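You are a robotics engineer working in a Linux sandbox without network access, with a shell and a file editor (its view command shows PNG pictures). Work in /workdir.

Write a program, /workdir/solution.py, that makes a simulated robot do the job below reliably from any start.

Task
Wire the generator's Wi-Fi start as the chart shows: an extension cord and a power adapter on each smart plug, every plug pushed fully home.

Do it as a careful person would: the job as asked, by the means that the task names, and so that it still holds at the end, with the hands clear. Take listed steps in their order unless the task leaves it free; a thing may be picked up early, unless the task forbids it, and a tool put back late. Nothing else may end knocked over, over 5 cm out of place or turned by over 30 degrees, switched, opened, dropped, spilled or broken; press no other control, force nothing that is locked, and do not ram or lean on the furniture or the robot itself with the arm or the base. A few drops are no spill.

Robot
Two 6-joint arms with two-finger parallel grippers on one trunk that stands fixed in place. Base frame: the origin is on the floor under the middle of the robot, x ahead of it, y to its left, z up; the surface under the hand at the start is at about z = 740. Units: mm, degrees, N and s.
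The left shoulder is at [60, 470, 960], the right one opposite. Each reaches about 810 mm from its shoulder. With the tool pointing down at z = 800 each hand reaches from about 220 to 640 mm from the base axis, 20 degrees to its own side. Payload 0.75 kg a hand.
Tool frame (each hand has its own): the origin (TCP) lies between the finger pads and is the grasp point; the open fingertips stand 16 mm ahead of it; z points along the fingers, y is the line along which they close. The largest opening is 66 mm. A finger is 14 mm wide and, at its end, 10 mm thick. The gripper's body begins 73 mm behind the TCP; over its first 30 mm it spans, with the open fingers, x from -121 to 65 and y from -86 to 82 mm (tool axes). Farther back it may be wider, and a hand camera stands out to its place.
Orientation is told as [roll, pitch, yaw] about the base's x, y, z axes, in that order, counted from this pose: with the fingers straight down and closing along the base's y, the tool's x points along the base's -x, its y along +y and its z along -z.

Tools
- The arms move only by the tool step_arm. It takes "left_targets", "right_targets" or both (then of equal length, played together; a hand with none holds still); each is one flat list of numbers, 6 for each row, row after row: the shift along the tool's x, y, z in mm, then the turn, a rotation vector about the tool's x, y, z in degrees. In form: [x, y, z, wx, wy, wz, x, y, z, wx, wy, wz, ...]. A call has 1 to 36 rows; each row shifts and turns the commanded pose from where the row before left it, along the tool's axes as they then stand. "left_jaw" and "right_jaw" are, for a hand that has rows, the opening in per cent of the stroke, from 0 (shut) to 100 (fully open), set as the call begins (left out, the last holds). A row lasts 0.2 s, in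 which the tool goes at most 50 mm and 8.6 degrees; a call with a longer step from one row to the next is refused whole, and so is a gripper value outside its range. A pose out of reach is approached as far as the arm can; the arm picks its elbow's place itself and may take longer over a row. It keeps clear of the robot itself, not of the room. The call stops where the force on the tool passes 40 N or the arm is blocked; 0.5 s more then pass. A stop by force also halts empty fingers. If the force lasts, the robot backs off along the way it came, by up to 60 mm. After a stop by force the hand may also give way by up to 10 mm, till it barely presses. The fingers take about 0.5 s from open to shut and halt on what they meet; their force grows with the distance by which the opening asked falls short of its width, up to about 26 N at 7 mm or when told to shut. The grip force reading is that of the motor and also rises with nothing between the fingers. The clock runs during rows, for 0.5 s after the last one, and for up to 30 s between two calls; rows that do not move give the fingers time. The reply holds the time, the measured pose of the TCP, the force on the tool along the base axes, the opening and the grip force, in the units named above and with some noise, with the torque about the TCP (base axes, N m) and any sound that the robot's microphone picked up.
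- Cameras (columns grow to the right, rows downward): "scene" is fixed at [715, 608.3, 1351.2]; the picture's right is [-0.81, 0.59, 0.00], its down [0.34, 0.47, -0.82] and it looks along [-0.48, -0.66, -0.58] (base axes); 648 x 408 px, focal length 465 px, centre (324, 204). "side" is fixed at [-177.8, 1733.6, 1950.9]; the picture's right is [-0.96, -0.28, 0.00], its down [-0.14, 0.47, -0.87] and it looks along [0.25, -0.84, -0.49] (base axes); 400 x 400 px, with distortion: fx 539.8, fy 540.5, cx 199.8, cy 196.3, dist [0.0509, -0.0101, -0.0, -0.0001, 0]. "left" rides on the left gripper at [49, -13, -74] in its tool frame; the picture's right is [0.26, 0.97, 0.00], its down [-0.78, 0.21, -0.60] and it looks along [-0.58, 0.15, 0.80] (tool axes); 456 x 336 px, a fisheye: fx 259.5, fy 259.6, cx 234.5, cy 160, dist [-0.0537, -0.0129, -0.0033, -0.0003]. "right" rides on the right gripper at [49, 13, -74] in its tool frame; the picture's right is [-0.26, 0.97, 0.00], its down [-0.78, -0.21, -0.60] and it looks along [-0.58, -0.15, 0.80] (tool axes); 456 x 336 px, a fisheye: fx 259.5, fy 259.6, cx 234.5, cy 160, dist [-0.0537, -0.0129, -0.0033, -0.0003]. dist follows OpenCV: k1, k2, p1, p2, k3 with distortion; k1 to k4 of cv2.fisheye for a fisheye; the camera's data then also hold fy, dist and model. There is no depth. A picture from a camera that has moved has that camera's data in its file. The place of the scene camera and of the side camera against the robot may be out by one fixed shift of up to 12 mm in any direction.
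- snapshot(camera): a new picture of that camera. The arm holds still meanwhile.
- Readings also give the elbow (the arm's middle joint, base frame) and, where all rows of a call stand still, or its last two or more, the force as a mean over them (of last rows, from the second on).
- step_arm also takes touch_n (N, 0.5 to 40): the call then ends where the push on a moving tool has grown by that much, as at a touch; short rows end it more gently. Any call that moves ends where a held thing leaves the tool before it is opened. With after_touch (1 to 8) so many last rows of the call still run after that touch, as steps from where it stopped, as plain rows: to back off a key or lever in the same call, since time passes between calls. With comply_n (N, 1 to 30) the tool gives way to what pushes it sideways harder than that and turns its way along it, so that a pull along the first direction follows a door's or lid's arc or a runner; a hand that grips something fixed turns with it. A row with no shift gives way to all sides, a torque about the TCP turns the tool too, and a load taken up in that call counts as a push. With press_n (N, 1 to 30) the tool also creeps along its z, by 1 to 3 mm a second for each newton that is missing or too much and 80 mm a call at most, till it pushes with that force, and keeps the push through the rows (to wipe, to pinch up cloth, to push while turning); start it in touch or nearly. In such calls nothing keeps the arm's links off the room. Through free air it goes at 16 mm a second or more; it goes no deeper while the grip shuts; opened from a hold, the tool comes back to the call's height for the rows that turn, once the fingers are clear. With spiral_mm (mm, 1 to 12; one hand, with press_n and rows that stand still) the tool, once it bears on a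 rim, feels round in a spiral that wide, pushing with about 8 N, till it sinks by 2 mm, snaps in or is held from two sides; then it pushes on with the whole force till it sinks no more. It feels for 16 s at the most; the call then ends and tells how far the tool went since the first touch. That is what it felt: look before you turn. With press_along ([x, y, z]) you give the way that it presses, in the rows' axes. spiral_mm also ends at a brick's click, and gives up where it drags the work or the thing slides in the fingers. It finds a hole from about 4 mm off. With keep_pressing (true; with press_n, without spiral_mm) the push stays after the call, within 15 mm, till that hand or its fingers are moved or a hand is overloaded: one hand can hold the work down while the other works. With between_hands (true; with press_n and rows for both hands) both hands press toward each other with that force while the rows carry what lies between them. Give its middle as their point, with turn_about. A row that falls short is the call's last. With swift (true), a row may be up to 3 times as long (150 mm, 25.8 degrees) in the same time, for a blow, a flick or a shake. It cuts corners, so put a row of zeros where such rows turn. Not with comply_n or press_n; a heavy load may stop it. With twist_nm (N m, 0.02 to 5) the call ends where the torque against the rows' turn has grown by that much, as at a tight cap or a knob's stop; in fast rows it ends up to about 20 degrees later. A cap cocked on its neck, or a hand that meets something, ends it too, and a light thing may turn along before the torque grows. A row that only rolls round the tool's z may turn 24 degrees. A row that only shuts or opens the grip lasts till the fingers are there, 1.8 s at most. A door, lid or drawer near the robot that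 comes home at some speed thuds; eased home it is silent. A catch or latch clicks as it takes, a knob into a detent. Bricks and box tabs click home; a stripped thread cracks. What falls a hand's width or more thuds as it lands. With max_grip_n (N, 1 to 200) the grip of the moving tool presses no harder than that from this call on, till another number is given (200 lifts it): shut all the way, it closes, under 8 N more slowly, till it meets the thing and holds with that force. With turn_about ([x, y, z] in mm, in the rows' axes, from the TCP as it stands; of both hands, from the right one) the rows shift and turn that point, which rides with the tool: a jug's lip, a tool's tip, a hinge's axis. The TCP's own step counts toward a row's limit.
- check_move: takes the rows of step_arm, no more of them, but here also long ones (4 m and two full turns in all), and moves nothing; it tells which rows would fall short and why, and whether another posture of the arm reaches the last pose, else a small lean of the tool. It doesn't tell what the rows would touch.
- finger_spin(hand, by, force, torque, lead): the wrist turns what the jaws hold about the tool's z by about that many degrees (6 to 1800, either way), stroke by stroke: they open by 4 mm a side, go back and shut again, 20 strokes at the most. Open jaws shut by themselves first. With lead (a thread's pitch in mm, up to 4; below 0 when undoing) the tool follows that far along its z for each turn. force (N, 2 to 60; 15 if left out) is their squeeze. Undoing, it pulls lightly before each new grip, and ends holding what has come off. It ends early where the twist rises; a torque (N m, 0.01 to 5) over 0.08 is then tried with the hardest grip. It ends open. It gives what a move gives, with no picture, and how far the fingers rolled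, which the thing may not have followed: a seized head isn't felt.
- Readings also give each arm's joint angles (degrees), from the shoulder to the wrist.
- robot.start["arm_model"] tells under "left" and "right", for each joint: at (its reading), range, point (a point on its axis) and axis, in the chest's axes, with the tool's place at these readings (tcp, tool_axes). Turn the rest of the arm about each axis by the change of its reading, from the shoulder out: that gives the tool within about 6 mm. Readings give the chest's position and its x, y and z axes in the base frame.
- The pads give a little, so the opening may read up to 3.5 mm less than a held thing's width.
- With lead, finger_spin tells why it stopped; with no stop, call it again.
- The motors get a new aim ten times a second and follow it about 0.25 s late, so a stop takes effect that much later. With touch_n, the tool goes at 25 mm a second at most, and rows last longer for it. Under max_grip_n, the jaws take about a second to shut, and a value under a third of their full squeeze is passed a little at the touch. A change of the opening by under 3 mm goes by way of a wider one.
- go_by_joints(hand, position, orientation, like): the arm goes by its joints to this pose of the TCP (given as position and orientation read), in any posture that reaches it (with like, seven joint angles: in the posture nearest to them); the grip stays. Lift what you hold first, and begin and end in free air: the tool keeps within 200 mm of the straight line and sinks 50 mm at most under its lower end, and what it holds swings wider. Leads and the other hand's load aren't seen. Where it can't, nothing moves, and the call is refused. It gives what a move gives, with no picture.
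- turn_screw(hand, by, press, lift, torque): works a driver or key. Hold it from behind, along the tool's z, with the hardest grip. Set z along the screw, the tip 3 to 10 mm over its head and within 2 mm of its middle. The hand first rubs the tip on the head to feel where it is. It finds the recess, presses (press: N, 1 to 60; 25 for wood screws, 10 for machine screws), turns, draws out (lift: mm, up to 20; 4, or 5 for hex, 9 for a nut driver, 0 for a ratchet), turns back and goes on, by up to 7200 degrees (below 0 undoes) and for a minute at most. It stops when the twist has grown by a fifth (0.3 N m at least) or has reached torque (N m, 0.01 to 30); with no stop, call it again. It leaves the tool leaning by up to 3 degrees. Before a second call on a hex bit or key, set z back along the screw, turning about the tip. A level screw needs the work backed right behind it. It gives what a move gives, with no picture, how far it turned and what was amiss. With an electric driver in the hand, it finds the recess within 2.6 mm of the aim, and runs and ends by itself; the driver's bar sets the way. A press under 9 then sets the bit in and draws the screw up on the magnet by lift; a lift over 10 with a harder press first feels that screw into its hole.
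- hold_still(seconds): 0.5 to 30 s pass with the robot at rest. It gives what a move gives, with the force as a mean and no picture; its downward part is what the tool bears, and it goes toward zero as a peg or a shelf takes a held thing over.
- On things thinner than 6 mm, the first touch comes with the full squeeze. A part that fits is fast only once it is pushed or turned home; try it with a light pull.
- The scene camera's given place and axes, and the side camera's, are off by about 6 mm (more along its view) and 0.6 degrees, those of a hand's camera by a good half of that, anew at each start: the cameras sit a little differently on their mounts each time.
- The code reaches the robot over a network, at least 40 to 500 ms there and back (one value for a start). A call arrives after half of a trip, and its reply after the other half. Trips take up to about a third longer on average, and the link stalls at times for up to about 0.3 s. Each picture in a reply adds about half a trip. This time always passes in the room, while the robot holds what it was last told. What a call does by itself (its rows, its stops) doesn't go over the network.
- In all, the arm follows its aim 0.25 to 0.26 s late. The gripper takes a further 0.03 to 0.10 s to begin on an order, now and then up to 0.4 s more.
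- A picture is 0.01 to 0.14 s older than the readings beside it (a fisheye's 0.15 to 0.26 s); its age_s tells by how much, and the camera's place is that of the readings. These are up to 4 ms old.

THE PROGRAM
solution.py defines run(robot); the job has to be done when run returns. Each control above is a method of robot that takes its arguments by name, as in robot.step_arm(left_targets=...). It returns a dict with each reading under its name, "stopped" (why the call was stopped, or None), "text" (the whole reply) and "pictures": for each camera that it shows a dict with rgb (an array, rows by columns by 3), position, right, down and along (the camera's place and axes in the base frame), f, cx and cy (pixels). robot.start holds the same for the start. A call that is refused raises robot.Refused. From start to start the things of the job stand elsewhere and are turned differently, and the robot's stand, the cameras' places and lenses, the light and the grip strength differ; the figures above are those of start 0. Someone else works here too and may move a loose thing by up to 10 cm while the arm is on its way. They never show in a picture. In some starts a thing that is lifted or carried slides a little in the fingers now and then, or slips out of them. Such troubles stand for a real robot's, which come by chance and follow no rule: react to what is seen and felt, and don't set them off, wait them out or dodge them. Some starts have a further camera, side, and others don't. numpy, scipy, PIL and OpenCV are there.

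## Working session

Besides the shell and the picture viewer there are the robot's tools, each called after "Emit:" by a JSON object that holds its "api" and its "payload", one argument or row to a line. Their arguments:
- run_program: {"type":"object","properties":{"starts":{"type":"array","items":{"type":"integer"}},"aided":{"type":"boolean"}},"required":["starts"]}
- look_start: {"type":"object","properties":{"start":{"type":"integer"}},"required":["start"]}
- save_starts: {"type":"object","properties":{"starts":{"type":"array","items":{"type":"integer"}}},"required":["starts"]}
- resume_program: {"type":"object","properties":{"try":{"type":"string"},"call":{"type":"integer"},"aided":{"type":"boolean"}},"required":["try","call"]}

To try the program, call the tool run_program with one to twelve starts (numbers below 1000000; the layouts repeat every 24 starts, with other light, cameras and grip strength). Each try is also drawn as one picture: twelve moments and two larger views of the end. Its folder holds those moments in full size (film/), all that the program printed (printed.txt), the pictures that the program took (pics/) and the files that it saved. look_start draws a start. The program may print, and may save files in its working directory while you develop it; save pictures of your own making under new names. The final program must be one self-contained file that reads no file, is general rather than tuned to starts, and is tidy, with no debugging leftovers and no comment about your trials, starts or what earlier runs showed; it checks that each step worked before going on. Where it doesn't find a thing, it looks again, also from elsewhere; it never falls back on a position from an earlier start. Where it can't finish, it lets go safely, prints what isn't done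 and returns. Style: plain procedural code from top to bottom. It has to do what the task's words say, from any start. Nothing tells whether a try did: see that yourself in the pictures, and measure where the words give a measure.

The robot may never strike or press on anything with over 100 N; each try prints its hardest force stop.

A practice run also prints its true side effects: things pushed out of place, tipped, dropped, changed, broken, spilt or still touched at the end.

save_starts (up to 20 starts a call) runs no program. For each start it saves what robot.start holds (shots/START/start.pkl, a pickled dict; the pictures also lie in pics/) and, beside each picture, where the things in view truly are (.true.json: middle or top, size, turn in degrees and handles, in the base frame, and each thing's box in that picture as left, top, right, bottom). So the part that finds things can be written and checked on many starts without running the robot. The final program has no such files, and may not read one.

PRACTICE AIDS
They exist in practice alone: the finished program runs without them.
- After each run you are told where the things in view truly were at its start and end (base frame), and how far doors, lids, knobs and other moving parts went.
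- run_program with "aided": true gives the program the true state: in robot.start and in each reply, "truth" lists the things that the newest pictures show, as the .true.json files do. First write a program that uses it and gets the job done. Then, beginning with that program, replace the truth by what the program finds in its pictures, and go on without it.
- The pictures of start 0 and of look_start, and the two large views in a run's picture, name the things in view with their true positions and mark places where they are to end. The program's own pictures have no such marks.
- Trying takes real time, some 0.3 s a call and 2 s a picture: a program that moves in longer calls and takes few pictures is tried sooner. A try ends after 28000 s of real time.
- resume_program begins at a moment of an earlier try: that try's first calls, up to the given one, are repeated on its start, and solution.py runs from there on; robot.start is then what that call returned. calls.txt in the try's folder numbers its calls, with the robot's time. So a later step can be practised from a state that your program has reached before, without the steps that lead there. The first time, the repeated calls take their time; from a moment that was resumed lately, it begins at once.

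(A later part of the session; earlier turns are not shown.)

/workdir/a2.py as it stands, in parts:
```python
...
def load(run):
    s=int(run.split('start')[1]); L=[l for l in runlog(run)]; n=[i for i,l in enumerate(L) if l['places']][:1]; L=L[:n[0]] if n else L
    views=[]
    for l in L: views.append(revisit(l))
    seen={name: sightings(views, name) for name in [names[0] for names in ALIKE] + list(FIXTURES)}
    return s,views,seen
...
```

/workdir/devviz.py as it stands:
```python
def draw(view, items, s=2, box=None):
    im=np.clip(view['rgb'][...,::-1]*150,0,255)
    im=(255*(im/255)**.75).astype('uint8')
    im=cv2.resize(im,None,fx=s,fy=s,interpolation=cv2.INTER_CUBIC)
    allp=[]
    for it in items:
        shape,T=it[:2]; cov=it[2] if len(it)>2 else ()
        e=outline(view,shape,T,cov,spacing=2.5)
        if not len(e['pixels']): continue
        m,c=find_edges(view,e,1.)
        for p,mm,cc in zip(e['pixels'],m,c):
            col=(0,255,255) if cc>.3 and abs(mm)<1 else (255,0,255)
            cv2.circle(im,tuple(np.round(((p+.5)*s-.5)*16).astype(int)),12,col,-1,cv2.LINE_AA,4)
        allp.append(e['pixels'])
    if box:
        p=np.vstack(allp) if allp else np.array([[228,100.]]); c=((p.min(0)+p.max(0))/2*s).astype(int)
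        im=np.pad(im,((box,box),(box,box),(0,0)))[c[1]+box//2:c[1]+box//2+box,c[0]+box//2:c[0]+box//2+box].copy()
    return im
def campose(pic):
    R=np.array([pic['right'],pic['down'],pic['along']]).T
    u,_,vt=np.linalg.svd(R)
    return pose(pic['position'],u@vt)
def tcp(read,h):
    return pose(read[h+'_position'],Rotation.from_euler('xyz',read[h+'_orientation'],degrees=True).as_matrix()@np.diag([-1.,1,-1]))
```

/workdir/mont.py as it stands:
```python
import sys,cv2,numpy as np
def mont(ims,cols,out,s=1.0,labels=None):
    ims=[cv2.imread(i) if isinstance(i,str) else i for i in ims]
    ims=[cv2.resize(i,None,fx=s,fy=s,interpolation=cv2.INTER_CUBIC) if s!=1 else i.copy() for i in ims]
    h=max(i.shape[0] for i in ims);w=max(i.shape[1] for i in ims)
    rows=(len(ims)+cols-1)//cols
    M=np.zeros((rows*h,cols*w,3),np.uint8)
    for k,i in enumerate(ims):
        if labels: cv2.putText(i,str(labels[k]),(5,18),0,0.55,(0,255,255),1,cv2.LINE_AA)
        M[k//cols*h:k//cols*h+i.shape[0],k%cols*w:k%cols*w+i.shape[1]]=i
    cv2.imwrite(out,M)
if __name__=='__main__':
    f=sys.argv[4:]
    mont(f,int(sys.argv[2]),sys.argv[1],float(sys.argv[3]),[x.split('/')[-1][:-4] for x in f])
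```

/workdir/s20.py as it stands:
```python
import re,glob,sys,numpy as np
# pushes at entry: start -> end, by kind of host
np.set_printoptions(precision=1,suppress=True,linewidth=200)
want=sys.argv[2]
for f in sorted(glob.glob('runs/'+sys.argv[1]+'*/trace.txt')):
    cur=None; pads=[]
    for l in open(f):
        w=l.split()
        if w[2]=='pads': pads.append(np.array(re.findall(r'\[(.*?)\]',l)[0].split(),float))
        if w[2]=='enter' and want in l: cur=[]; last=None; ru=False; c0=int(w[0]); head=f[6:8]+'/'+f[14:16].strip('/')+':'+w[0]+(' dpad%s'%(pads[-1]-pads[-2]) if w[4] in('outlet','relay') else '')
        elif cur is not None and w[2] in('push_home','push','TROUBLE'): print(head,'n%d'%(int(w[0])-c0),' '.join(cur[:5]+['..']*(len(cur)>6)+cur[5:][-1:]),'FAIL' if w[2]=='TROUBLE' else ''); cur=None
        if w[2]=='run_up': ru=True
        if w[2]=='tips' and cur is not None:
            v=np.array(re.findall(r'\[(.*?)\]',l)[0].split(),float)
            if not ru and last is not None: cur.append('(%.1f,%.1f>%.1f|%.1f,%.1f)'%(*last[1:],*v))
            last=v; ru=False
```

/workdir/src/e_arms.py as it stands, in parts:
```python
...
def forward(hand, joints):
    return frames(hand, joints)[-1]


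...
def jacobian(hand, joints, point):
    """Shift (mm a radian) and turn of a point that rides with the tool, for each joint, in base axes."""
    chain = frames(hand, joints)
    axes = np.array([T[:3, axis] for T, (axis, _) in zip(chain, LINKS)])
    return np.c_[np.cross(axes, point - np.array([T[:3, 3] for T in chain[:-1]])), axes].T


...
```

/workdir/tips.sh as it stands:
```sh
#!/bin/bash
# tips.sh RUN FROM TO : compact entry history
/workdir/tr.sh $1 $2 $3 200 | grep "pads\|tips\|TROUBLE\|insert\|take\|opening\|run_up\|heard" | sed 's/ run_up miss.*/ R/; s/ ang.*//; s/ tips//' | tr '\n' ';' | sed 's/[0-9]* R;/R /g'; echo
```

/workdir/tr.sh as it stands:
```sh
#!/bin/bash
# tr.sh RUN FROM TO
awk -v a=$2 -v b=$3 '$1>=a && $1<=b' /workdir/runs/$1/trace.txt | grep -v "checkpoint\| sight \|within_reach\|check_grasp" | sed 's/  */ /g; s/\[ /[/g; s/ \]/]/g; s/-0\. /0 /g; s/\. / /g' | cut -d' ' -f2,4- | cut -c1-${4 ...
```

```bash
cd /workdir && cat > s23.py <<'E'
exec(open('off.py').read())
import re
for run in sorted(glob.glob('runs/029*')):
    L=pickle.load(open(run+'/log.pkl','rb'))['log']
    lines=open(run+'/trace.txt').read().split('\n')
    for i,l in enumerate(lines):
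        if ' push left outlet' in l:
            c=int(l.split()[0]); e=[x for x in L if x['call']<=c][-1]
            q=e['joints']+e['arms']['left']['bias']; T=forward('left',q); J=jacobian('left',q,T[:3,3])
            print(run[-2:],c,'q',q.round(),'toolz',T[:3,2].round(2),'tau per 10N',(J[:3].T@(0,0,10)/1000).round(2))
            for m in lines[i+1:i+14]:
                if ' l p[' in m:
                    p,F=[np.array(x.split(),float) for x in re.findall(r'\[(.*?)\]',m)]
                    print('   z',p[2],'F',F,'tau',(J[:3].T@F/1000).round(2))
                elif 'snap' in m: print('   snap')
                else: break
E
python3 s23.py | head -90
```

```text
31 404 q [ -41.   39.   10.   99.   33. -127.] toolz [ 0.82 -0.   -0.58] tau per 10N [ 0.   -5.56 -3.2   0.71  0.99  0.  ]
   z 811.7 F [-2.1  0.4  7.3] tau [-0.41 -3.78 -1.7   0.38  0.64  0.  ]
   z 808.6 F [ 2.5 -0.9  9.4] tau [ 0.28 -5.59 -3.85  0.85  0.96  0.  ]
   z 805.8 F [-2.3  1.2 14.3] tau [-0.07 -7.57 -3.71  0.82  1.44  0.  ]
   z 805.5 F [ 0.8 -1.2 17.1] tau [-0.36 -9.7  -5.94  1.33  1.55  0.  ]
   z 805.0 F [ 1.1 -1.5 19. ] tau [ -0.42 -10.82  -6.69   1.5    1.71   0.  ]
   z 804.9 F [ 0.6 -0.7 22. ] tau [ -0.17 -12.36  -7.34   1.63   2.1    0.  ]
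   z 804.6 F [ 2.7 -2.  21.4] tau [ -0.2  -12.38  -7.99   1.78   1.98   0.  ]
   z 804.5 F [ 4.1 -1.1 23.1] tau [  0.64 -13.39  -8.69   1.91   2.39   0.  ]
   z 803.7 F [-0.7 -0.5 -0.6] tau [-0.44  0.36  0.26 -0.04 -0.19 -0.  ]
31 414 q [ -41.   40.   10.  100.   33. -129.] toolz [ 0.81 -0.   -0.58] tau per 10N [ 0.   -5.55 -3.15  0.69  1.03  0.  ]
   z 803.6 F [-6.4  1.5  9.8] tau [-1.1  -4.53 -1.08  0.26  0.77  0.  ]
   z 803.6 F [-5.1  2.7 16.4] tau [-0.14 -8.23 -3.23  0.69  1.73  0.  ]
   z 803.5 F [-1.7  0.  16.3] tau [-0.49 -8.85 -4.7   1.04  1.55  0.  ]
   z 803.5 F [-0.5  0.7 17.8] tau [ 0.2  -9.75 -5.32  1.15  1.9   0.  ]
   z 803.5 F [-0.1 -0.3 20.8] tau [ -0.17 -11.57  -6.6    1.44   2.09   0.  ]
   z 803.4 F [ 1.2 -2.5 23.8] tau [ -0.88 -13.61  -8.39   1.87   2.15  -0.  ]
   z 803.4 F [ 1.4 -0.5 25.5] tau [  0.16 -14.37  -8.52   1.85   2.65   0.  ]
   z 803.4 F [ 2.2 -2.2 27.4] tau [ -0.44 -15.7   -9.71   2.14   2.64   0.  ]
   z 803.8 F [-4.4  1.2  3.2] tau [-0.67 -1.14  0.41 -0.08  0.19  0.  ]
31 624 q [ -48.   45.   -2.   84.   39. -117.] toolz [ 0.82  0.02 -0.57] tau per 10N [ 0.   -5.81 -3.27  0.92  0.74 -0.  ]
   z 810.0 F [-7.   3.4  9.1] tau [-0.8  -4.22 -0.68  0.19  0.96 -0.  ]
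   z 806.6 F [-1.1  0.6 10.5] tau [-0.09 -5.93 -3.05  0.86  0.83 -0.  ]
   z 805.6 F [-7.8  4.7 16.4] tau [-0.45 -8.24 -2.58  0.74  1.69 -0.  ]
   z 805.3 F [-6.   2.6 18.6] tau [-0.84 -9.93 -4.18  1.17  1.56 -0.  ]
   z 805.0 F [-3.8  3.1 19.2] tau [  0.17 -10.44  -4.73   1.34   1.8   -0.  ]
   z 804.2 F [-0.1  0.2 21.4] tau [  0.06 -12.4   -6.92   1.95   1.61  -0.  ]
   z 803.9 F [ 0.5 -0.1 24. ] tau [  0.13 -14.01  -7.97   2.24   1.78  -0.  ]
   z 803.6 F [-0.6  0.4 25.5] tau [ -0.02 -14.72  -8.1    2.28   1.93  -0.  ]
   z 803.2 F [-2.4  0.   1.6] tau [-0.84 -0.69 -0.01 -0.01  0.01 -0.  ]
31 634 q [ -48.   46.   -3.   85.   38. -118.] toolz [ 0.82  0.02 -0.58] tau per 10N [ 0.   -5.82 -3.24  0.9   0.75  0.  ]
   z 802.7 F [-15.8   9.7  15. ] tau [-0.83 -5.94  0.86 -0.22  2.1  -0.  ]
   z 802.4 F [-12.4   7.4  18. ] tau [-0.75 -8.31 -1.4   0.4   2.07 -0.  ]
   z 802.0 F [-12.1   6.1  18.7] tau [-1.27 -8.9  -2.    0.55  1.91 -0.  ]
   z 801.1 F [-10.8   5.   20.4] tau [ -1.35 -10.16  -3.09   0.85   1.9   -0.  ]
   snap
   z 799.9 F [-8.2  4.9 23.7] tau [ -0.49 -12.36  -4.75   1.33   2.26  -0.  ]
   z 800.1 F [-6.1  4.5  3.5] tau [ 0.05 -0.87  1.25 -0.33  0.77 -0.  ]
31 881 q [ -43.   40.   14.  114.   40. -144.] toolz [ 0.89 -0.01 -0.46] tau per 10N [ 0.   -5.47 -3.08  0.7   1.41 -0.  ]
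   z 815.1 F [ 0.9 -1.   3.3] tau [-0.22 -2.   -1.47  0.36  0.41 -0.  ]
   z 813.4 F [ 3.3 -1.8  8.4] tau [ 0.07 -5.12 -3.81  0.89  1.21 -0.  ]
   z 811.1 F [ 4.7 -2.5  8.9] tau [ 0.14 -5.61 -4.47  1.04  1.31 -0.  ]
   z 808.4 F [ 5.2 -2.3 11.8] tau [ 0.38 -7.23 -5.44  1.24  1.78 -0.  ]
   z 807.7 F [ 1.5 -0.8 15.8] tau [ 0.04 -8.88 -5.42  1.24  2.24 -0.  ]
   z 807.5 F [ 4.1 -0.9 17.9] tau [  0.74 -10.32  -6.73   1.48   2.72  -0.  ]
   z 807.3 F [ 6.2 -2.8 20.3] tau [  0.42 -12.04  -8.42   1.92   2.99  -0.  ]
   z 806.8 F [ 6.8 -3.3 21.5] tau [  0.35 -12.81  -9.06   2.07   3.14  -0.  ]
   z 806.6 F [-1.2  1.3  1. ] tau [ 0.28 -0.29  0.28 -0.11  0.21  0.  ]
31 891 q [ -43.   41.   13.  113.   40. -145.] toolz [ 0.88 -0.01 -0.48] tau per 10N [ 0.   -5.48 -3.05  0.68  1.39 -0.  ]
   z 806.5 F [-5.7  2.5  8.3] tau [-0.42 -3.64 -0.53  0.11  1.01 -0.  ]
   z 806.3 F [-5.7  3.8 14.4] tau [ 0.21 -6.85 -2.1   0.39  2.02 -0.  ]
   z 805.9 F [-2.8  1.2 14.5] tau [-0.22 -7.5  -3.45  0.76  1.95 -0.  ]
   z 805.7 F [-1.5  0.9 15.6] tau [ 0.01 -8.28 -4.18  0.92  2.17 -0.  ]
   snap
   z 804.0 F [ 5.4 -2.8 14.9] tau [ 0.19 -9.06 -6.54  1.49  2.16 -0.  ]
   z 803.7 F [-6.5  3.3  5.6] tau [-0.26 -1.99  0.68 -0.19  0.67  0.  ]
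32 415 q [ -27.   36.   18.  125.   26. -146.] toolz [ 0.81 -0.02 -0.58] tau per 10N [ 0.   -5.5  -3.24  0.42  1.31 -0.  ]
   z 807.7 F [-0.9  0.8  5.7] tau [ 0.25 -2.96 -1.43  0.16  0.76 -0.  ]
   z 804.6 F [ 5.8 -1.8  6.3] tau [ 0.14 -4.37 -4.19  0.55  1.17 -0.  ]
   z 802.4 F [ 2.5  0.  11.4] tau [ 0.46 -6.6  -4.49  0.55  1.74 -0.  ]
   z 801.4 F [-1.2  0.  15.8] tau [-0.22 -8.52 -4.74  0.63  1.96 -0.  ]
   z 801.1 F [ 3.1 -1.3 17.6] tau [ -0.1  -10.18  -6.91   0.92   2.46  -0.  ]
   z 800.5 F [ 4.8 -2.7 17.2] tau [ -0.52 -10.29  -7.55   1.05   2.4   -0.  ]
   z 799.6 F [ 9.  -2.6 16.7] tau [  0.31 -10.57  -8.71   1.14   2.75  -0.  ]
   z 798.9 F [11.  -1.8 19. ] tau [  1.1  -12.05  -9.96   1.23   3.34  -0.  ]
   z 799.0 F [ 2.5 -0.6 -1.5] tau [ 0.15  0.45 -0.41  0.05 -0.03 -0.  ]
32 425 q [ -27.   38.   17.  127.   26. -148.] toolz [ 0.81 -0.02 -0.58] tau per 10N [ 0.   -5.49 -3.19  0.4   1.35  0.  ]
   z 798.6 F [-2.4  1.9  6. ] tau [ 0.55 -2.81 -0.83  0.04  0.78 -0.  ]
   z 798.3 F [-5.5  1.5 13.3] tau [-0.24 -6.41 -2.22  0.28  1.42  0.  ]
   snap
   z 797.8 F [ 1.1 -0.4 12.4] tau [-0.   -7.   -4.37  0.56  1.74  0.  ]
   z 798.0 F [-1.6  0.   0.7] tau [-0.3  -0.15  0.29 -0.02 -0.06 -0.  ]
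32 457 q [ -34.   39.    7.   94.   25. -117.] toolz [ 0.78 -0.01 -0.63] tau per 10N [ 0.   -5.73 -3.37  0.59  0.7   0.  ]
   z 810.8 F [0.7 0.3 3.9] tau [ 0.33 -2.3  -1.46  0.25  0.37  0.  ]
   z 808.8 F [3.3 0.2 8.4] tau [ 0.92 -5.21 -3.74  0.65  0.82  0.  ]
   z 807.3 F [10.4 -3.3  7.2] tau [ 0.85 -5.68 -6.02  1.05  0.52  0.  ]
   z 804.9 F [ 6.8 -2.8 11.9] tau [ 0.22 -7.89 -6.49  1.14  0.73  0.  ]
   z 804.2 F [ 7.8 -2.  12.6] tau [ 0.88 -8.35 -6.85  1.2   0.98  0.  ]
   z 803.5 F [13.3 -4.6 14.6] tau [  0.88 -10.39  -9.59   1.68   0.98   0.  ]
   z 803.1 F [13.4 -4.4 19. ] tau [  1.01 -12.9  -11.07   1.94   1.33   0.  ]
   z 802.6 F [ 9.5 -2.6 20.6] tau [  0.99 -13.19 -10.15   1.77   1.53   0.  ]
   z 803.1 F [ 2.1  0.3 -4.9] tau [ 0.68  2.58  1.11 -0.2  -0.17 -0.  ]
32 467 q [ -34.   40.    7.   97.   25. -121.] toolz [ 0.78 -0.01 -0.63] tau per 10N [ 0.   -5.74 -3.34  0.57  0.78 -0.  ]
   z 803.0 F [-1.5  1.1  5.7] tau [ 0.21 -2.98 -1.26  0.21  0.53 -0.  ]
   z 802.7 F [-3.   2.7 14. ] tau [ 0.67 -7.41 -3.29  0.54  1.35 -0.  ]
   z 802.2 F [-2.9  2.  14.9] tau [ 0.33 -8.   -3.75  0.63  1.31 -0.  ]
   z 800.9 F [ 3.1 -0.6 15.5] tau [ 0.45 -9.35 -6.19  1.04  1.3  -0.  ]
   snap
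   z 799.0 F [ 1.8  0.  15.8] tau [ 0.45 -9.3  -5.8   0.97  1.34 -0.  ]
   z 799.1 F [-2.2  1.   1.2] tau [-0.02 -0.31  0.43 -0.07  0.12  0.  ]
```

```bash
cd /workdir && python3 s23.py | tail -n +91 | awk '/toolz/{printf "\n%s %s: ", $1, $2; next} /snap/{printf "SNAP "; next} {gsub(/\[ */,"["); split($0,a,"tau"); sub(/ *z /,"",a[1]); gsub(/  +/," ",a[1]); printf "%s| ", a[1]}'; echo; ./tr.sh 029_start35 455 492 170 | grep -v " l p"; ./tr.sh 029_start32 410 430 170 | grep -v " l p"
```

```text
33 547: 807.0 F [-3.5 1.9 6.7] | 803.2 F [1. -0.2 8.4] | 801.6 F [0.4 0.1 13.1] | 800.5 F [-5. 2. 18.1] | 800.3 F [-0.9 0.9 19.5] | SNAP 796.7 F [5.9 -1.8 18.4] | 796.3 F [-2.8 1.4 -2.5] | 
33 731: 812.1 F [-1. 1.2 6.5] | 808.3 F [4.5 -2.3 7.9] | 806.7 F [2. -1.5 12.2] | 806.3 F [1.8 1.3 16.1] | 805.6 F [1.4 0.5 18.4] | 805.2 F [-0.2 2.1 21. ] | SNAP 802.7 F [4.7 -1.1 20. ] | 801.9 F [-3.2 2.3 2.7] | 
35 463: 810.8 F [2.8 -1.1 3.5] | 808.9 F [5.9 -2.8 6.8] | 807.2 F [11.6 -4.6 7.7] | 805.9 F [10.1 -2.6 10.3] | 804.6 F [13. -3.5 12.8] | 804.2 F [9.5 -3.3 15.6] | 804.0 F [10.3 -3.5 18.2] | 803.4 F [10.4 -3. 21. ] | 803.3 F [1.7 -0.4 -3.2] | 
35 473: 803.3 F [-1.9 0.7 5.3] | 802.9 F [-4.4 2.3 16.5] | 802.9 F [-3.5 2.1 17.5] | 802.9 F [0.8 0.6 16.2] | 802.4 F [8. -2.5 14.9] | 801.9 F [8.8 -3.4 16. ] | 801.7 F [12.1 -3.9 16.8] | 801.3 F [14.9 -3.5 18.5] | 801.1 F [7.3 -3.9 -2.5] | 
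35 637: 809.0 F [-0.4 -0.7 5.2] | 805.8 F [7.3 -4.1 7.5] | 804.5 F [5.7 -2.4 12.2] | 804.0 F [9.3 -4.8 12.9] | 803.9 F [10.4 -5.2 14.5] | 803.6 F [12.9 -6.3 16.4] | 803.1 F [12.7 -6.1 16.9] | 802.7 F [13.8 -6. 20. ] | 802.6 F [8.9 -5. -0.8] | 
36 406: 806.3 F [-5.2 1.2 8.5] | 803.2 F [-4.8 1.3 10.5] | 802.2 F [-3.1 0.7 14.4] | 801.7 F [-1.4 0.5 16.3] | 801.6 F [-1. -0.9 17.3] | 801.3 F [0.9 0.5 18.7] | 800.9 F [2. 0.7 20.7] | 800.3 F [2.4 -1.2 25.4] | 800.1 F [-0.6 -0.3 0.3] | 
36 416: 799.9 F [-8.6 1.4 13.1] | 800.0 F [-8.7 2.5 17.9] | 799.9 F [-8.2 2.1 18.2] | 799.9 F [-5. 1. 20.1] | 799.6 F [-4.8 1.9 20.7] | 799.2 F [1.3 -0.9 19.5] | 798.6 F [0.7 0.4 23.9] | 798.0 F [3.7 -1. 22. ] | SNAP 797.5 F [-1.4 0. 1.6] | 
36 453: 810.8 F [1.1 -1.2 5.1] | 810.1 F [6.6 -2.5 8.3] | 809.6 F [7. -2.3 10.6] | 807.8 F [10.1 -3.8 11.2] | 805.9 F [10.5 -4.1 12.6] | 805.0 F [10.9 -2.8 15.7] | 804.6 F [8.3 -3. 17.9] | 804.1 F [12. -2.7 19.2] | 803.6 F [-2.1 2. -1.4] | 
36 463: 803.6 F [-3. 2.8 9.3] | 803.2 F [-1.2 1.2 15.4] | 803.1 F [-2.3 2.9 16.5] | 802.7 F [3.8 -0.6 14.9] | 802.3 F [5.1 -1.5 16.3] | SNAP 800.6 F [7.9 -3. 16.4] | 800.2 F [1.1 -0.2 -1.2] | 
37 547: 807.6 F [-3.7 1.2 7.4] | 804.1 F [2.6 -0.3 8.2] | 803.2 F [2.7 -2.3 12.2] | 802.8 F [-1. 0.9 15.7] | 802.1 F [0.3 0. 17.3] | 801.7 F [1.8 0.1 18.9] | 801.3 F [7.4 -1.7 17.4] | 800.5 F [11.5 -3.6 17.8] | 799.4 F [1.6 -1.9 0.5] | 
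37 652: 812.7 F [1.3 -0.4 7.8] | 808.8 F [3.2 -1.4 9.8] | 807.7 F [1.6 -0.2 14.5] | 806.9 F [1. 0.6 17.9] | 806.7 F [0.8 -0.4 19.2] | 806.3 F [5.4 -1.7 17.4] | 804.6 F [5.8 -3.9 21.1] | SNAP 804.1 F [9.1 -3.3 20.9] | 803.5 F [2.2 -1. -0.3] | 
455 pair [0.7, 0.79] dX [0.3 0.2 0 0.1 0 -0.] slip [0 0 -0.1 0 0 0.]
455 tips [-0.3 2.4 5.] ang [0.4 -0.9 0.2]
456 run_up miss [1.9 0.1 -0.4 0.1 0.3 -0.2]
457 pair [0.69, 0.79] dX [-0.2 0.1 0.2 0 0 0.] slip [0 0 0 0 0 0.]
457 tips [-0.2 0.1 1.9] ang [0 -0.3 0.3]
458 run_up miss [0.5 0 -0.8 0.1 0 0.2]
459 pair [0.68, 0.8] dX [0 0 -0.3 0 0 -0.] slip [0 0 0 0 0 0.]
459 tips [-2.1 -0.1 1.5] ang [0.2 0 -0.1]
461 pair [0.67, 0.79] dX [0 0.1 0.1 0 0 0.] slip [0 0 0 0 0 -0.]
461 tips [1 0 -0.7] ang [-0.1 0.4 0.2]
463 pair [0.68, 0.76] dX [0.1 0 0.1 0 0.1 0.1] slip [0 0 0 0 0 0.]
463 tips [3 0 -0.8] ang [0 0.4 0.2]
463 push left outlet [0 31 0.]/180 [599 201 779.]/0
473 pair [0.58, 0.66] dX [0.2 -0.1 -0.4 0.1 0 -0.] slip [-0.2 0 0 0 0 0.]
473 tips [10.9 0 -0.5] ang [-0.2 0.2 0.7]
473 push left outlet [0 31 0.]/180 [599 201 779.]/0
483 pair [0.55, 0.53] dX [0.7 -0.1 -0.7 0.9 0.5 0.6] slip [0 0 0.1 0 0 0.1]
483 tips [13.1 0.1 0.1] ang [0.5 0.4 1.3]
483 TROUBLE the orange plug does not go home in the outlet
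483 recover
484 park right
485 TEXT ['stopped in row 4 (left hand): the force on the tool passed its limit at 41 N (the readings are from after the stop); the commanded pose is now the measured one
486 TEXT ['stopped in row 4 (left hand): the force on the tool passed its limit at 46 N (the readings are from after the stop); the commanded pose is now the measured one
487 TEXT ['stopped in row 5 (left hand): the force on the tool passed its limit at 40 N (the readings are from after the stop); the commanded pose is now the measured one
487 let_go left
489 plug_into_box orange plug outlet STOP
489 park right
489 pick left orange plug
489 find left orange plug
489 glance left orange plug [597.2 232.9 794.6] 0 200
491 fetch left orange plug  0
491 fetch left orange plug  8
491 TROUBLE the orange plug is out of reach
491 recover
492 park right
492 park left
410 run_up miss [5.3 -1.8 -2.1 0.4 1 -0.2]
411 pair [0.8, 0.74] dX [0 0 -0.2 0.1 0.1 0.1] slip [0 0 0 0 0 0.1]
411 tips [-0.5 2.1 5.8] ang [0.3 -0.9 0.4]
412 run_up miss [0.5 0.9 0.1 0 0.4 -0.2]
413 pair [0.78, 0.72] dX [0 0.1 0.1 0.1 -0.1 -0.1] slip [0 0 -0.1 0 0 0.1]
413 tips [-1 -0.7 1.2] ang [-0.2 -0.5 0.3]
415 pair [0.77, 0.74] dX [-0.2 0 0.1 0 0 0.1] slip [-0.1 0 -0.1 0 0 0.1]
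415 tips [3.1 0.1 -0.1] ang [-0.1 -0.1 0.4]
415 push left outlet [0 31 0.]/180 [591 253 779.]/-0
425 pair [0.57, 0.67] dX [0 0.1 -0.1 0.1 0 -0.] slip [-0.1 -0.1 -0.1 0 0 0.1]
425 tips [13 -0.2 0.2] ang [0.2 -0.1 0.2]
425 push left outlet [0 31 0.]/180 [592 253 779.]/-0
428 TEXT ['heard: snap']
429 let_go left
```

```bash
cd /workdir && cat s21.py; echo ------; cat s22.py; echo -----; cat show.py; python3 s20.py 029 outlet
```

```text
exec(open('off.py').read())
np.set_printoptions(precision=1,suppress=True,linewidth=200,sign=' ')
fake(0)
def variant(shape,m): return {**shape,'solids':[(s,m if s[:,0].max()>1 else mix) for s,mix in shape['solids']]}
for run in sorted(glob.glob('runs/02[89]*')):
    L=runlog(run[5:])
    for a,b in zip(L,L[1:]):
        h=a['hand']; n=a['arms'][h]['holds']
        if a['tag']=='check_grasp' and b['tag']=='measure' and n and n.endswith(sys.argv[1]) and 'smart' not in n and not a['arms'][OTHER[h]]['holds']:
            v=revisit(a); out=[]
            for m in ('white','black'):
                f=refine(v,variant(shape_of(n),m),held_pose(h),0,(2,2,2,1,1,1))
                d=offset(inverse(held_pose(h))@seen_pose(f)); out.append('%s %.2f %s'%(m[0],f['match'],d[[0,1,2,5]]))
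            print(run[6:8],run[14:],a['call'],n[0],*out)
------
exec(open('off.py').read())
np.set_printoptions(precision=1,suppress=True,linewidth=200,sign=' ')
fake(0)
def variant(shape,m): return {**shape,'solids':[(s,m if s[:,0].max()>1 else mix) for s,mix in shape['solids']]}
t0=time.time(); box=sys.argv[1]
for run in sorted(glob.glob('runs/02[89]*')):
    L=runlog(run[5:])
    for a,b in zip(L,L[1:]):
        h=a['hand']; n=a['arms'][h]['holds']
        if a['tag']=='check_grasp' and b['tag']=='measure' and n and h==FIXTURES[box] and not a['arms'][OTHER[h]]['holds'] and 'pair' in b:
            out=[]
            old=b['camera']@inverse(b['arms'][h]['mount'])@b['arms'][h]['grasp']@b['pair'][2][0]
            for l in (a,b):
                v=revisit(l); cov=covers(shape_of(n),inverse(ARMS[h]['mount'])@ARMS[h]['grasp'])
                f=refine(v,SHAPES[box],PLACES[box],28,(4,4,4,3,3,3),[(r,p,0) for r in (0,-4,4) for p in (0,-5,5)],covering=cov)
                out.append('%.2f sh%.2f %s'%(f['match'],f['share'],offset(inverse(old)@seen_pose(f))))
            print(run[6:8],run[14:],a['call'],n[0],offset(inverse(PLACES[box])@old),*out,sep='|')
print(time.time()-t0)
-----
import sys,pickle,glob,cv2,numpy as np
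from mont import mont
# show.py RUN calls|tags [scale] [cols] [crop x0 y0 x1 y1]
d=glob.glob('/workdir/runs/'+sys.argv[1])[0]; L=pickle.load(open(d+'/log.pkl','rb'))['log']
sel=eval(sys.argv[2]); s=float(sys.argv[3]) if len(sys.argv)>3 else 1.
box=eval(sys.argv[4]) if len(sys.argv)>4 else (0,0,456,336); dots=len(sys.argv)<6
ims=[];lab=[]
F={h:sorted(glob.glob(f'{d}/pics/*_{h}.png'),key=lambda f:int(f.split('/')[-1].split('_')[0]))[L[0]['tag']!='begin' and glob.glob(f'{d}/pics/000_{h}.png')!=[]:] for h in ('left','right')}
for l in L:
    f=[F[l['hand']].pop(0)] if F[l['hand']] else []
    if l['call'] in sel or l['tag'] in sel:
        if not f: continue
        im=(255*(cv2.imread(f[0])/255)**.8).astype('uint8'); im=cv2.resize(im,None,fx=s,fy=s,interpolation=cv2.INTER_CUBIC)
        for P,good in l['dots']*dots:
            for p,g in zip(P,good): cv2.circle(im,tuple(np.round(((p+.5)*s-.5)*16).astype(int)),10 if s<2 else 14,(0,255,255) if g else (255,0,255),-1,cv2.LINE_AA,4)
        x0,y0,x1,y1=[int(v*s) for v in box]; ims.append(im[y0:y1,x0:x1].copy()); lab.append(f"{l['call']} {l['hand'][0]} {l['tag']}")
mont(ims,min(len(ims),int(1850/ims[0].shape[1])),'/workdir/v/a.png',1,lab)
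29/31:394 dpad[0.  0.2 0.2] n10 (-0.2,0.5>2.8|0.3,0.2) 
29/31:526 dpad[-3.6  0.   0.3] n2  FAIL
29/31:588 dpad[-0.3 -0.3  0.8] n36 (0.1,0.4>-0.2|0.9,-0.3) (-0.3,0.7>-0.1|0.9,-0.1) (-0.4,1.1>-0.1|0.8,0.3) (-0.0,-0.8>0.3|0.4,-1.4) (0.3,0.5>0.2|0.9,-0.2) .. (0.3,2.5>3.9|0.5,2.4) 
29/31:671 dpad[-0.5 -0.8  2.7] n70 (-0.7,1.3>-0.4|0.8,-0.4) (-0.6,1.0>-0.3|0.6,-0.4) (-1.0,1.3>-0.4|0.3,0.7) (-1.2,-0.2>-0.5|-0.3,-1.2) (-0.2,1.0>-0.3|1.3,-0.1) .. (-1.0,-0.2>-0.4|0.0,-1.4) FAIL
29/31:792 dpad[-0.7 -0.6  2. ] n54 (0.8,0.9>-0.3|1.7,0.2) (0.4,0.5>-0.2|1.1,-0.2) (-0.4,1.4>-0.3|1.3,0.3) (-0.2,-0.8>-0.3|0.6,-1.5) (0.3,0.2>-0.3|1.3,-0.6) .. (-1.6,0.1>-0.2|-0.5,-0.9) FAIL
29/31:875 dpad[ 0.2 -0.1  0.2] n6 (-0.5,0.5>1.9|0.0,-0.1) 
29/32:409 dpad[ 0.5 -0.2 -0.5] n6 (-0.7,1.2>3.1|0.1,-0.1) 
29/32:447 dpad[ 0.1 -0.1 -0.3] n10 (0.4,-0.2>0.1|0.8,-1.2) (-0.2,0.1>2.3|-0.2,0.2) 
29/33:537 dpad[0.  0.  0.1] n10 (-0.1,1.1>1.2|0.3,0.3) (0.3,0.3>3.5|0.3,0.4) 
29/33:687 dpad[-0.1  0.   0. ] n44 (0.9,0.6>0.6|0.4,0.2) (0.5,0.1>0.3|0.6,0.1) (0.3,0.7>0.2|0.8,-0.1) (0.1,0.3>0.3|0.7,-0.1) (1.1,-0.2>-0.2|2.7,-0.7) (-0.8,0.7>3.4|0.2,0.8) 
29/35:453 dpad[0.  0.1 0.4] n10 (-0.1,1.5>1.0|-0.0,-0.7) (-0.0,-0.7>3.0|0.0,-0.8) 
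29/35:631 dpad[0.  0.  0.3] n6 (0.7,0.3>1.6|-0.3,-0.5) (-0.3,-0.5>3.4|-0.1,-0.3) 
29/36:370 dpad[0.1 0.1 0.3] n36 (-0.4,0.8>0.6|0.2,-0.3) (-0.4,1.0>0.7|0.4,0.8) (0.4,0.8>0.8|0.5,0.8) (-0.3,1.4>0.3|0.5,0.4) (-0.8,0.1>0.2|1.0,-0.9) .. (-1.1,2.8>3.1|0.6,2.7) 
29/36:443 dpad[0.  0.1 0. ] n10 (-0.2,0.1>2.7|-0.0,-0.2) 
29/37:517 dpad[-0.5 -0.3 -1.6] n30 (0.3,0.8>0.5|0.2,-1.1) (-0.4,-0.1>0.3|-0.1,-0.5) (0.7,2.2>0.4|0.3,0.6) (-0.0,0.2>0.1|0.4,-0.7) (0.8,0.9>3.6|0.4,0.6) 
29/37:644 dpad[-0.1  0.1  0.2] n8 (-0.3,0.8>3.5|-0.1,-0.5) 
```

```bash
cd /workdir && for k in smart socket relay; do echo "-- $k"; python3 s20.py 029 $k | cut -c1-260; done; ./tips.sh 029_start37 270 310
```

```text
-- smart
29/31:122 n15 (0.2,-0.4>3.6|0.1,0.0) 
29/31:255 n9 (0.7,-0.3>3.2|0.0,-0.1) 
29/32:115 n39 (0.1,0.0>-0.1|1.0,1.9) (-0.5,-0.9>3.5|0.2,-0.3) 
29/32:316 n9 (-0.3,-0.4>0.7|0.4,-0.9) (0.4,-0.9>3.8|0.1,-0.5) 
29/33:136 n9 (-0.5,0.4>3.8|0.1,-0.1) 
29/33:309 n6 (-0.1,-0.5>3.4|-0.1,-0.3) 
29/35:158 n9 (-0.6,-0.0>3.7|0.0,-0.0) 
29/35:287 n18 (-0.9,-0.0>3.9|-0.0,-0.2) 
29/36:129 n9 (-0.2,0.1>3.3|0.1,-0.3) 
29/36:252 n6 (0.2,-0.4>3.5|0.1,-0.3) 
29/37:116 n9 (-0.1,-0.4>3.3|0.1,-0.7) 
29/37:252 n57 (0.1,-0.7>-0.0|1.6,1.8) (-1.0,-0.6>0.0|0.4,1.6) (-0.9,0.2>-0.1|-0.2,3.8) FAIL
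29/37:360 n66 (0.5,-0.2>-0.0|0.6,2.8) (0.5,-1.0>0.5|0.7,-0.3) (-0.1,0.7>0.0|-0.4,2.1) (0.6,-2.3>3.4|0.2,-0.7) 
-- socket
29/31:182 n9 (-0.4,-0.7>4.0|0.1,0.9) 
29/31:333 n9 (0.2,-0.2>3.5|0.1,0.7) 
29/32:370 n12 (-0.6,-0.3>3.9|0.1,1.2) 
29/33:190 n15 (-0.0,0.5>3.9|0.1,0.5) 
29/33:441 n21 (0.0,-0.5>4.1|0.1,0.6) 
29/35:212 n9 (0.7,-0.1>3.4|0.0,1.2) 
29/35:371 n48 (0.0,0.5>-0.1|-1.3,2.5) (-0.0,-0.4>4.1|-0.1,1.1) 
29/36:188 n12 (0.0,-0.9>3.8|-0.1,1.1) 
29/36:304 n12 (0.4,0.3>3.7|-0.1,1.2) 
29/37:172 n9 (0.1,-0.1>2.7|0.5,0.7) 
29/37:475 n12 (0.1,-0.1>2.9|-0.1,0.8) 
-- relay
29/31:32 dpad[ 0.1  0.3 -0.2] n6 (0.5,1.2>1.9|-0.1,-1.0) 
29/31:58 dpad[0.2 0.1 0.2] n10 (0.1,0.8>1.7|0.3,-0.6) (0.3,-0.6>2.5|0.3,-0.6) 
29/32:36 dpad[-0.6  0.   0.7] n10 (0.3,0.9>2.6|-0.0,-0.5) 
29/32:66 dpad[ 0.1 -0.2  0.7] n6 (-0.1,-0.1>1.9|0.4,-1.0) 
29/33:32 dpad[0.  0.  0.6] n4 (-0.5,0.3>2.4|0.0,-0.5) 
29/33:75 dpad[ 0.1 -0.2  0.5] n6 (0.8,0.0>2.7|0.7,-0.4) 
29/35:44 dpad[0.1 0.  0.4] n4 (0.3,0.7>2.8|-0.4,0.3) 
29/35:80 dpad[0.1 0.  0.6] n8 (-0.6,0.9>2.7|0.2,-1.0) 
29/36:34 dpad[0.  0.1 0.7] n6 (-0.6,0.8>1.6|-0.1,0.0) (-0.1,0.0>2.7|-0.1,0.0) 
29/36:79 dpad[0.2 0.  0.3] n6 (0.3,0.0>2.2|-0.8,-0.4) 
29/37:32 dpad[ 0.1 -0.1  0.2] n8 (-0.3,0.8>1.7|-0.2,-0.2) (-0.2,-0.2>2.7|-0.2,-0.3) 
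29/37:60 dpad[0.2 0.1 0.4] n14 (0.5,1.2>1.7|0.1,-0.4) (0.1,-0.4>1.9|0.1,-0.4) (0.1,0.6>1.8|0.1,0.3) (0.1,0.3>2.9|0.1,0.4) 
29/37:717 dpad[ 0.  -0.1  0.1] n6 (-0.9,0.9>2.0|0.2,-0.2) 
270 [-0.2 -1.7 0.9];R 273 [-1.4 0.3 -2.7];R 276 [-1.7 0.2 -3.8];R 279 [-2.5 -0.4 -2.2];R 282 [-2 -1 -0.6];285 [0 0.4 1.6];R 288 [-0.5 -2 1.];R 291 [-1.5 -1.4 -1.4];R 294 [-2 -0.3 -2.];R 297 [-2.2 -0.5 -2.1];R 300 [-2.1 -0.1 -2.7];R 303 [-1.6 -0.9 0.2];306 [-0.1 -0.2 3.8];R 309 [-0.1 -3.5 3.5];309 TROUBLE the STOP adapter does not enter the red smart plug;
```

```bash
cd /workdir && for x in "31 540 547" "33 232 239" "33 375 382" "33 559 566" "35 19 26" "35 583 590" "36 332 339"; do set -- $x; echo "== $1"; ./tr.sh 029_start$1 $2 $3 130 | grep "take\|before\|run_up\|TROUBLE" | tail -4; done; echo; grep -h "before shutting" runs/029*/trace.txt | sed 's/.*(base) //; s/  */ /g; s/\[ /[/g' | awk '{printf "%s | ", $0} NR%4==0{print ""}'
```

```text
== 31
540 take left green plug G((-14, 0) f0 s0 t35) True
544 run_up miss [-1.2 -0.4 0.2 0.1 -0.4 0.8]
546 before shutting: miss (base) [0.9 0.6 1.1] F [-4 6.6 2.]
547 TROUBLE something is in the way at the green plug
== 33
234 run_up miss [2.1 -1.2 -0.8 0 -0.1 -0.]
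236 run_up miss [-0.8 -0.6 -0.1 0.1 -0.2 -0.]
238 before shutting: miss (base) [1.7 3.1 6.4] F [0.6 1.1 1.1]
239 TROUBLE something is in the way at the red smart plug
== 33
377 run_up miss [4.1 0.4 -0.6 0 0.8 0.1]
379 run_up miss [-0.1 0.3 0.8 -0.2 0 -0.1]
381 before shutting: miss (base) [0.7 -2.1 3.8] F [-5.6 6.1 11.6]
382 TROUBLE something is in the way at the orange socket
== 33
561 run_up miss [2.1 2 -0.3 -0.3 0.6 0.2]
563 run_up miss [1.4 -0.7 -0.3 -0.3 -0.1 -0.1]
565 before shutting: miss (base) [3.1 1.6 6.3] F [-9.7 15.1 27.9]
566 TROUBLE something is in the way at the green plug
== 35
20 take right START barrel G((-12, 0) f0 s5 t32) True
23 run_up miss [-0.7 -0.3 -0.9 0.2 -0.4 0.4]
25 before shutting: miss (base) [1.2 0.4 6.5] F [-8.4 -3.6 9.7]
26 TROUBLE something is in the way at the START barrel
== 35
585 run_up miss [-3 1.4 1.3 -0.1 -0.5 0.1]
587 run_up miss [-0.1 -0.5 0.3 -0.1 -0.4 0.1]
589 before shutting: miss (base) [2.9 -2.5 6.1] F [-0.3 0.9 1.6]
590 TROUBLE something is in the way at the green plug
== 36
333 take left orange plug G((-14, 0) f0 s0 t29) True
336 run_up miss [-0.1 0.2 1 -0.1 -0.1 0.1]
338 before shutting: miss (base) [4.5 -1 10.2] F [-6.7 5.3 17.1]
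339 TROUBLE something is in the way at the orange plug

[0.5 -0.2 -0.2] F [-1.5 0.2 2.1] | [2. -0.4 0.4] F [0. -0.3 1.2] | [0.8 0.1 0.4] F [0.6 1.3 2.1] | [0.2 -0.4 -0.7] F [-1.8 -0.1 2.3] | 
[-0.2 2.1 -0.5] F [-2.1 2. 4.5] | [-1.3 0.9 -0.3] F [-2.3 -2.1 1.8] | [2.2 -2.1 1.7] F [-1.3 1.4 1.4] | [-0.6 -0.6 -0.1] F [-4. -4. 1.2] | 
[-3.8 -1.7 -1.7] F [-5.7 -1.5 4.9] | [-0.8 -0.8 -0.8] F [-4.5 5.8 3.7] | [0.3 -0.4 0.5] F [-4.3 -3.9 1.4] | [0. -0.3 0.7] F [-2.3 -2.1 2. ] | 
[-0.2 0.7 0.2] F [-2.4 1.8 2.4] | [-0.4 0.6 0.2] F [-5.7 3.9 3.5] | [-0.9 -1.8 0.1] F [-0.3 -0.7 0.7] | [-1.9 -0.3 -0.1] F [-3.6 1.2 1. ] | 
[-1.1 0.3 0.2] F [-2.3 1. 1.8] | [0. -0.1 0. ] F [-2.5 0.7 0.6] | [-0.2 1.1 -0.7] F [-2.9 1.3 1.6] | [-0.2 0.8 -0.8] F [-2.7 4.8 0.8] | 
[0.9 0.1 0.2] F [0.2 -1. 1.1] | [0.9 0.6 1.1] F [-4. 6.6 2. ] | [-0.1 0.1 2. ] F [-3.3 -4.4 2.6] | [-0.2 -3.1 2.8] F [-1.8 2.8 2. ] | 
[-0.1 0.3 -0.5] F [-4.6 0.8 0.4] | [-0.6 -1.9 0.7] F [-4.7 0.6 1.2] | [-0.3 -0.7 2.8] F [-10. 2.6 5.3] | [-2. -0.3 -1.1] F [-2.3 0.5 2.1] | 
[2.4 -1.2 1.1] F [1. -0.7 1.1] | [3.9 -2.5 5.3] F [1.5 -0.4 0.4] | [-0.2 -1.5 -0. ] F [-1.9 -1.1 2.1] | [-1.3 0. 0.5] F [-4.3 -2.8 4.2] | 
[-0.3 -0.4 0.2] F [-1.6 -0.7 1.8] | [-2.1 -0.5 0.6] F [-2.5 2.5 2.6] | [-1.4 1.2 1. ] F [-3.3 -3. 1.5] | [0.5 0.1 0.1] F [-4.2 -2.6 2.2] | 
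[2.1 -0.7 0.8] F [-1.4 -1.5 1.1] | [-0. -0.6 -1. ] F [-3. 3.3 2. ] | [-3.2 2.2 0.5] F [-3.8 -1.2 1.1] | [0.1 -0.9 0.7] F [-4.3 2.6 2.1] | 
[3.8 1.2 4.2] F [-0.8 0.5 0.9] | [2.9 -0.9 2.4] F [0.3 0.1 1.2] | [1.3 -0.8 2.1] F [-1.4 0.5 2. ] | [0.4 -0.8 -0.3] F [-0.3 1.5 0.4] | 
[1.5 -0.2 0.2] F [-0.9 0.2 2.3] | [2.7 0.6 4. ] F [0.4 1.2 5.7] | [-1.5 -1.3 -0.7] F [-5. -1.4 1.2] | [-0.5 1.5 0.7] F [-2.6 -1.5 2.9] | 
[1.2 1.1 0.1] F [-3. 5.3 1.8] | [-0.3 0.7 -0.2] F [-0.4 -1.9 2.1] | [-2.9 -0.4 -0.5] F [-2.7 2.9 1.9] | [1.7 3.1 6.4] F [0.6 1.1 1.1] | 
[-1.1 -0.3 -1.2] F [-2.5 -2.7 2.4] | [-0.9 -1.3 -1.5] F [0.5 1.6 1.2] | [-0.4 1.9 2.9] F [-1.9 -1.4 0.7] | [-0.6 0.2 -1.1] F [-3.9 3.7 2.3] | 
[0.6 -0.5 1.3] F [-2.4 3. 1.8] | [-0.9 -0.2 1.1] F [-2.5 -2.7 2.9] | [-0. -1.7 1. ] F [0.9 -1.3 2.3] | [0.7 -2.1 3.8] F [-5.6 6.1 11.6] | 
[-0. -2.2 4. ] F [-1.3 -0.3 17.3] | [1.1 1.4 1.8] F [-1.2 -0.8 1.8] | [1.1 -0.8 4.3] F [-7.3 10.3 21.1] | [-0.5 -0. 1.1] F [-5.2 4.2 3.5] | 
[-0.3 0.6 -1. ] F [-3. 2.1 1.6] | [-0.4 0. -1.3] F [-3. 3.2 1.6] | [0.5 -0.7 3.7] F [1.7 -0.4 1.7] | [3.1 1.6 6.3] F [-9.7 15.1 27.9] | 
[0.4 -1. 2.2] F [-2.8 4. 8.8] | [0.3 -1.6 6.5] F [-7.4 11.2 30. ] | [-0. 0. 2.5] F [-5.6 6.9 11.7] | [1.4 0.3 0.6] F [-3.2 4.4 3.8] | 
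[-0.2 0.1 1.2] F [-1.8 2.9 3.3] | [1.1 0.2 0.9] F [-5.3 4.2 5.9] | [-1.4 1.1 0.1] F [-5.3 3.4 2.6] | [-2.4 1.8 -1. ] F [-2.9 1.8 5. ] | 
[1.2 0.4 6.5] F [-8.4 -3.6 9.7] | [-0.1 0.1 -1. ] F [-3.8 -1.7 1.8] | [-0.5 1.7 0.6] F [0. 2.8 3.1] | [-0.6 3.2 -0.2] F [-4.5 0.3 3.9] | 
[0.6 0.3 1.2] F [-4.4 -3.4 1.4] | [-0.6 0.6 0. ] F [-2.9 -1.4 1.7] | [0.5 0.6 0.8] F [-0.8 1.4 2.6] | [-0.4 2.6 1.8] F [-2. -2.3 1.9] | 
[1.3 -1.3 1.8] F [-0.9 0. 0.8] | [-1.1 -1. 0.5] F [-4.2 -4.8 1.1] | [1.9 2.1 1.5] F [-1.5 -0.3 1. ] | [2.2 0. 3.7] F [-1.6 1.6 1.6] | 
[-1.8 0.7 -0.1] F [-3.7 3.8 1.2] | [-1.9 -0.5 0.1] F [-4.5 -2.3 1.4] | [0.2 0.3 -0.7] F [-3.8 2.1 3.3] | [0.3 -0.5 2.1] F [-0.2 1.1 1.6] | 
[-1. 1.1 0.5] F [-2.5 1.9 1.4] | [1.5 2.5 -1.4] F [-1.6 2.4 2.5] | [2.9 -2.5 6.1] F [-0.3 0.9 1.6] | [-0.3 -0.9 0.9] F [-2.1 -4.3 1. ] | 
[0.9 0.8 0.3] F [-1.3 1.9 2.1] | [0.3 1.6 -0.1] F [-1.7 -1.6 2.8] | [0.7 1.2 3. ] F [0.4 0.8 1.4] | [-0.1 -0.3 -1.2] F [-4. -2.1 2.2] | 
[-3. -2.5 -1.7] F [-0.5 -0.4 1.7] | [-0.7 -0.4 0. ] F [-2.8 2.2 2.5] | [-0.4 0.1 -0.1] F [-2.4 -2.2 2. ] | [0.2 -0.2 0.1] F [-0.5 0.7 1.5] | 
[-1.5 -1.1 -1.2] F [-2. -0.4 2.6] | [0.7 -3.7 3.5] F [0.4 0.9 1.4] | [-1.5 0.3 0.1] F [-3. -2.8 1.7] | [-2.1 -2.1 0.1] F [-4.3 1.3 2.6] | 
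[4.5 -1. 10.2] F [-6.7 5.3 17.1] | [0.9 -0.5 1.6] F [-0.4 0.2 3.1] | [1. -2.4 2.6] F [-0.6 -0.6 1.9] | [-0.6 -0.1 0.3] F [-1.7 1.8 2.3] | 
[-0.8 1.3 -0.2] F [-2.2 0.4 1.8] | [3.3 2.1 2.9] F [-0.5 -0.8 1.2] | [-0.1 -0.2 -0.8] F [-2.1 -1.1 3.3] | [-0.3 1.9 -0.6] F [-2.2 2.8 5.7] | 
[1.1 0.5 0.8] F [-0.6 -1.5 1.1] | [-0.5 0.1 0.1] F [-4.2 3.9 4. ] | [-0.5 0.8 -1. ] F [-4.3 3.9 2.4] | [0.4 0.5 0.7] F [1.4 1.4 0.9] | 
[-0.2 -0.2 -0.2] F [-5.8 3.5 1.5] | [-3.2 0.6 -1.5] F [-3.2 -2.6 1.8] | [-1.2 -0.2 1. ] F [-4.9 2.5 1.7] | [0.5 -1.2 -0.5] F [-3.9 -2.1 1.7] | 
[0.6 -0.4 1. ] F [-4.1 4. 4.3] | [-1.4 -2.5 1.4] F [-5.1 2.7 2.9] | [1.5 -0.6 3.1] F [2.4 2.2 3.6] | [0.2 0.4 1.9] F [-4.7 6.5 10.3] | 
[1. -529.4 -21.9] F [-1.7 -0.1 1. ] | [-6.1 -453.6 -22.5] F [-3.4 -1.4 2.3] | [0.5 -1.5 -10.5] F [-9.2 1.8 5.5] | [-0.9 -0.7 -0.1] F [-4.3 -1.8 1.3] | 
[1.5 1.8 2.5] F [-1.6 -1. 1.2] | 
```

```bash
cd /workdir && ./tr.sh 029_start33 552 690 130 | grep "take\|put_down\|TROUBLE\|fetch\|glance\|opening\|recover" | cut -c1-110
```

```text
556 glance left green plug [333.8 58.6 750.5] 0 200
558 take left green plug G((-14, 0) f0 s0 t39) True
566 TROUBLE something is in the way at the green plug
566 recover
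570 glance left green plug [334.4 60.8 750.5] 0 200
572 fetch left green plug  0
572 take left green plug G((-40, 0) f0 s0 t12) False
579 opening 19.3
579 put_down left [319 127 750.]/-89
583 glance left green plug [320.2 136.8 751.4] 0 200
585 take left green plug G((-14, 0) f0 s-4 t39) True
591 TROUBLE stopped in row 2 (left hand): the force on the tool passed its limit at 42 N (the readings are fro
591 recover
595 glance left green plug [354.2 108.7 750.5] 0 200
597 fetch left green plug  0
597 take left green plug G((-40, 0) f180 s0 t0) False
606 opening 19.2
606 put_down left [338 115 750.]/-82
610 glance left green plug [335 127.8 751.4] 0 200
612 fetch left green plug  0
612 take left green plug G((-40, 0) f180 s0 t0) False
619 opening 19.7
619 put_down left [336 125 750.]/-80
623 glance left green plug [333.8 137.3 750.1] 0 200
625 fetch left green plug  0
625 take left green plug G((-40, 0) f180 s0 t0) False
632 opening 19.3
632 put_down left [338 137 750.]/-76
636 glance left green plug [334.5 151.1 750.8] 0 200
638 fetch left green plug  0
638 take left green plug G((-40, 0) f180 s0 t0) False
645 opening 19.2
645 put_down left [321 195 750.]/-69
649 TROUBLE the green plug is out of reach
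649 recover
654 glance left green plug [318.1 207.4 751.2] 0 200
656 fetch left green plug  0
656 take left green plug G((-14, 0) f180 s0 t0) False
665 opening 25.6
665 put_down left [390 214 750.]/-8
669 glance left green plug [375.6 216.2 750.7] 0 200
671 take left green plug G((-14, 0) f0 s0 t35) True
681 opening 25.7
```

```bash
cd /workdir && python3 - <<'E'
import pickle
L=pickle.load(open('runs/029_start33/log.pkl','rb'))['log']
print([(l['call'],l['tag']) for l in L if 550<l['call']<690 and l['tag']=='look_at'])
E
python3 show.py 029_start33 '[558,574,599,617,633,649]' 1.3
```

```text
[(558, 'look_at'), (572, 'look_at'), (585, 'look_at'), (597, 'look_at'), (612, 'look_at'), (625, 'look_at'), (638, 'look_at'), (656, 'look_at'), (671, 'look_at')]
```

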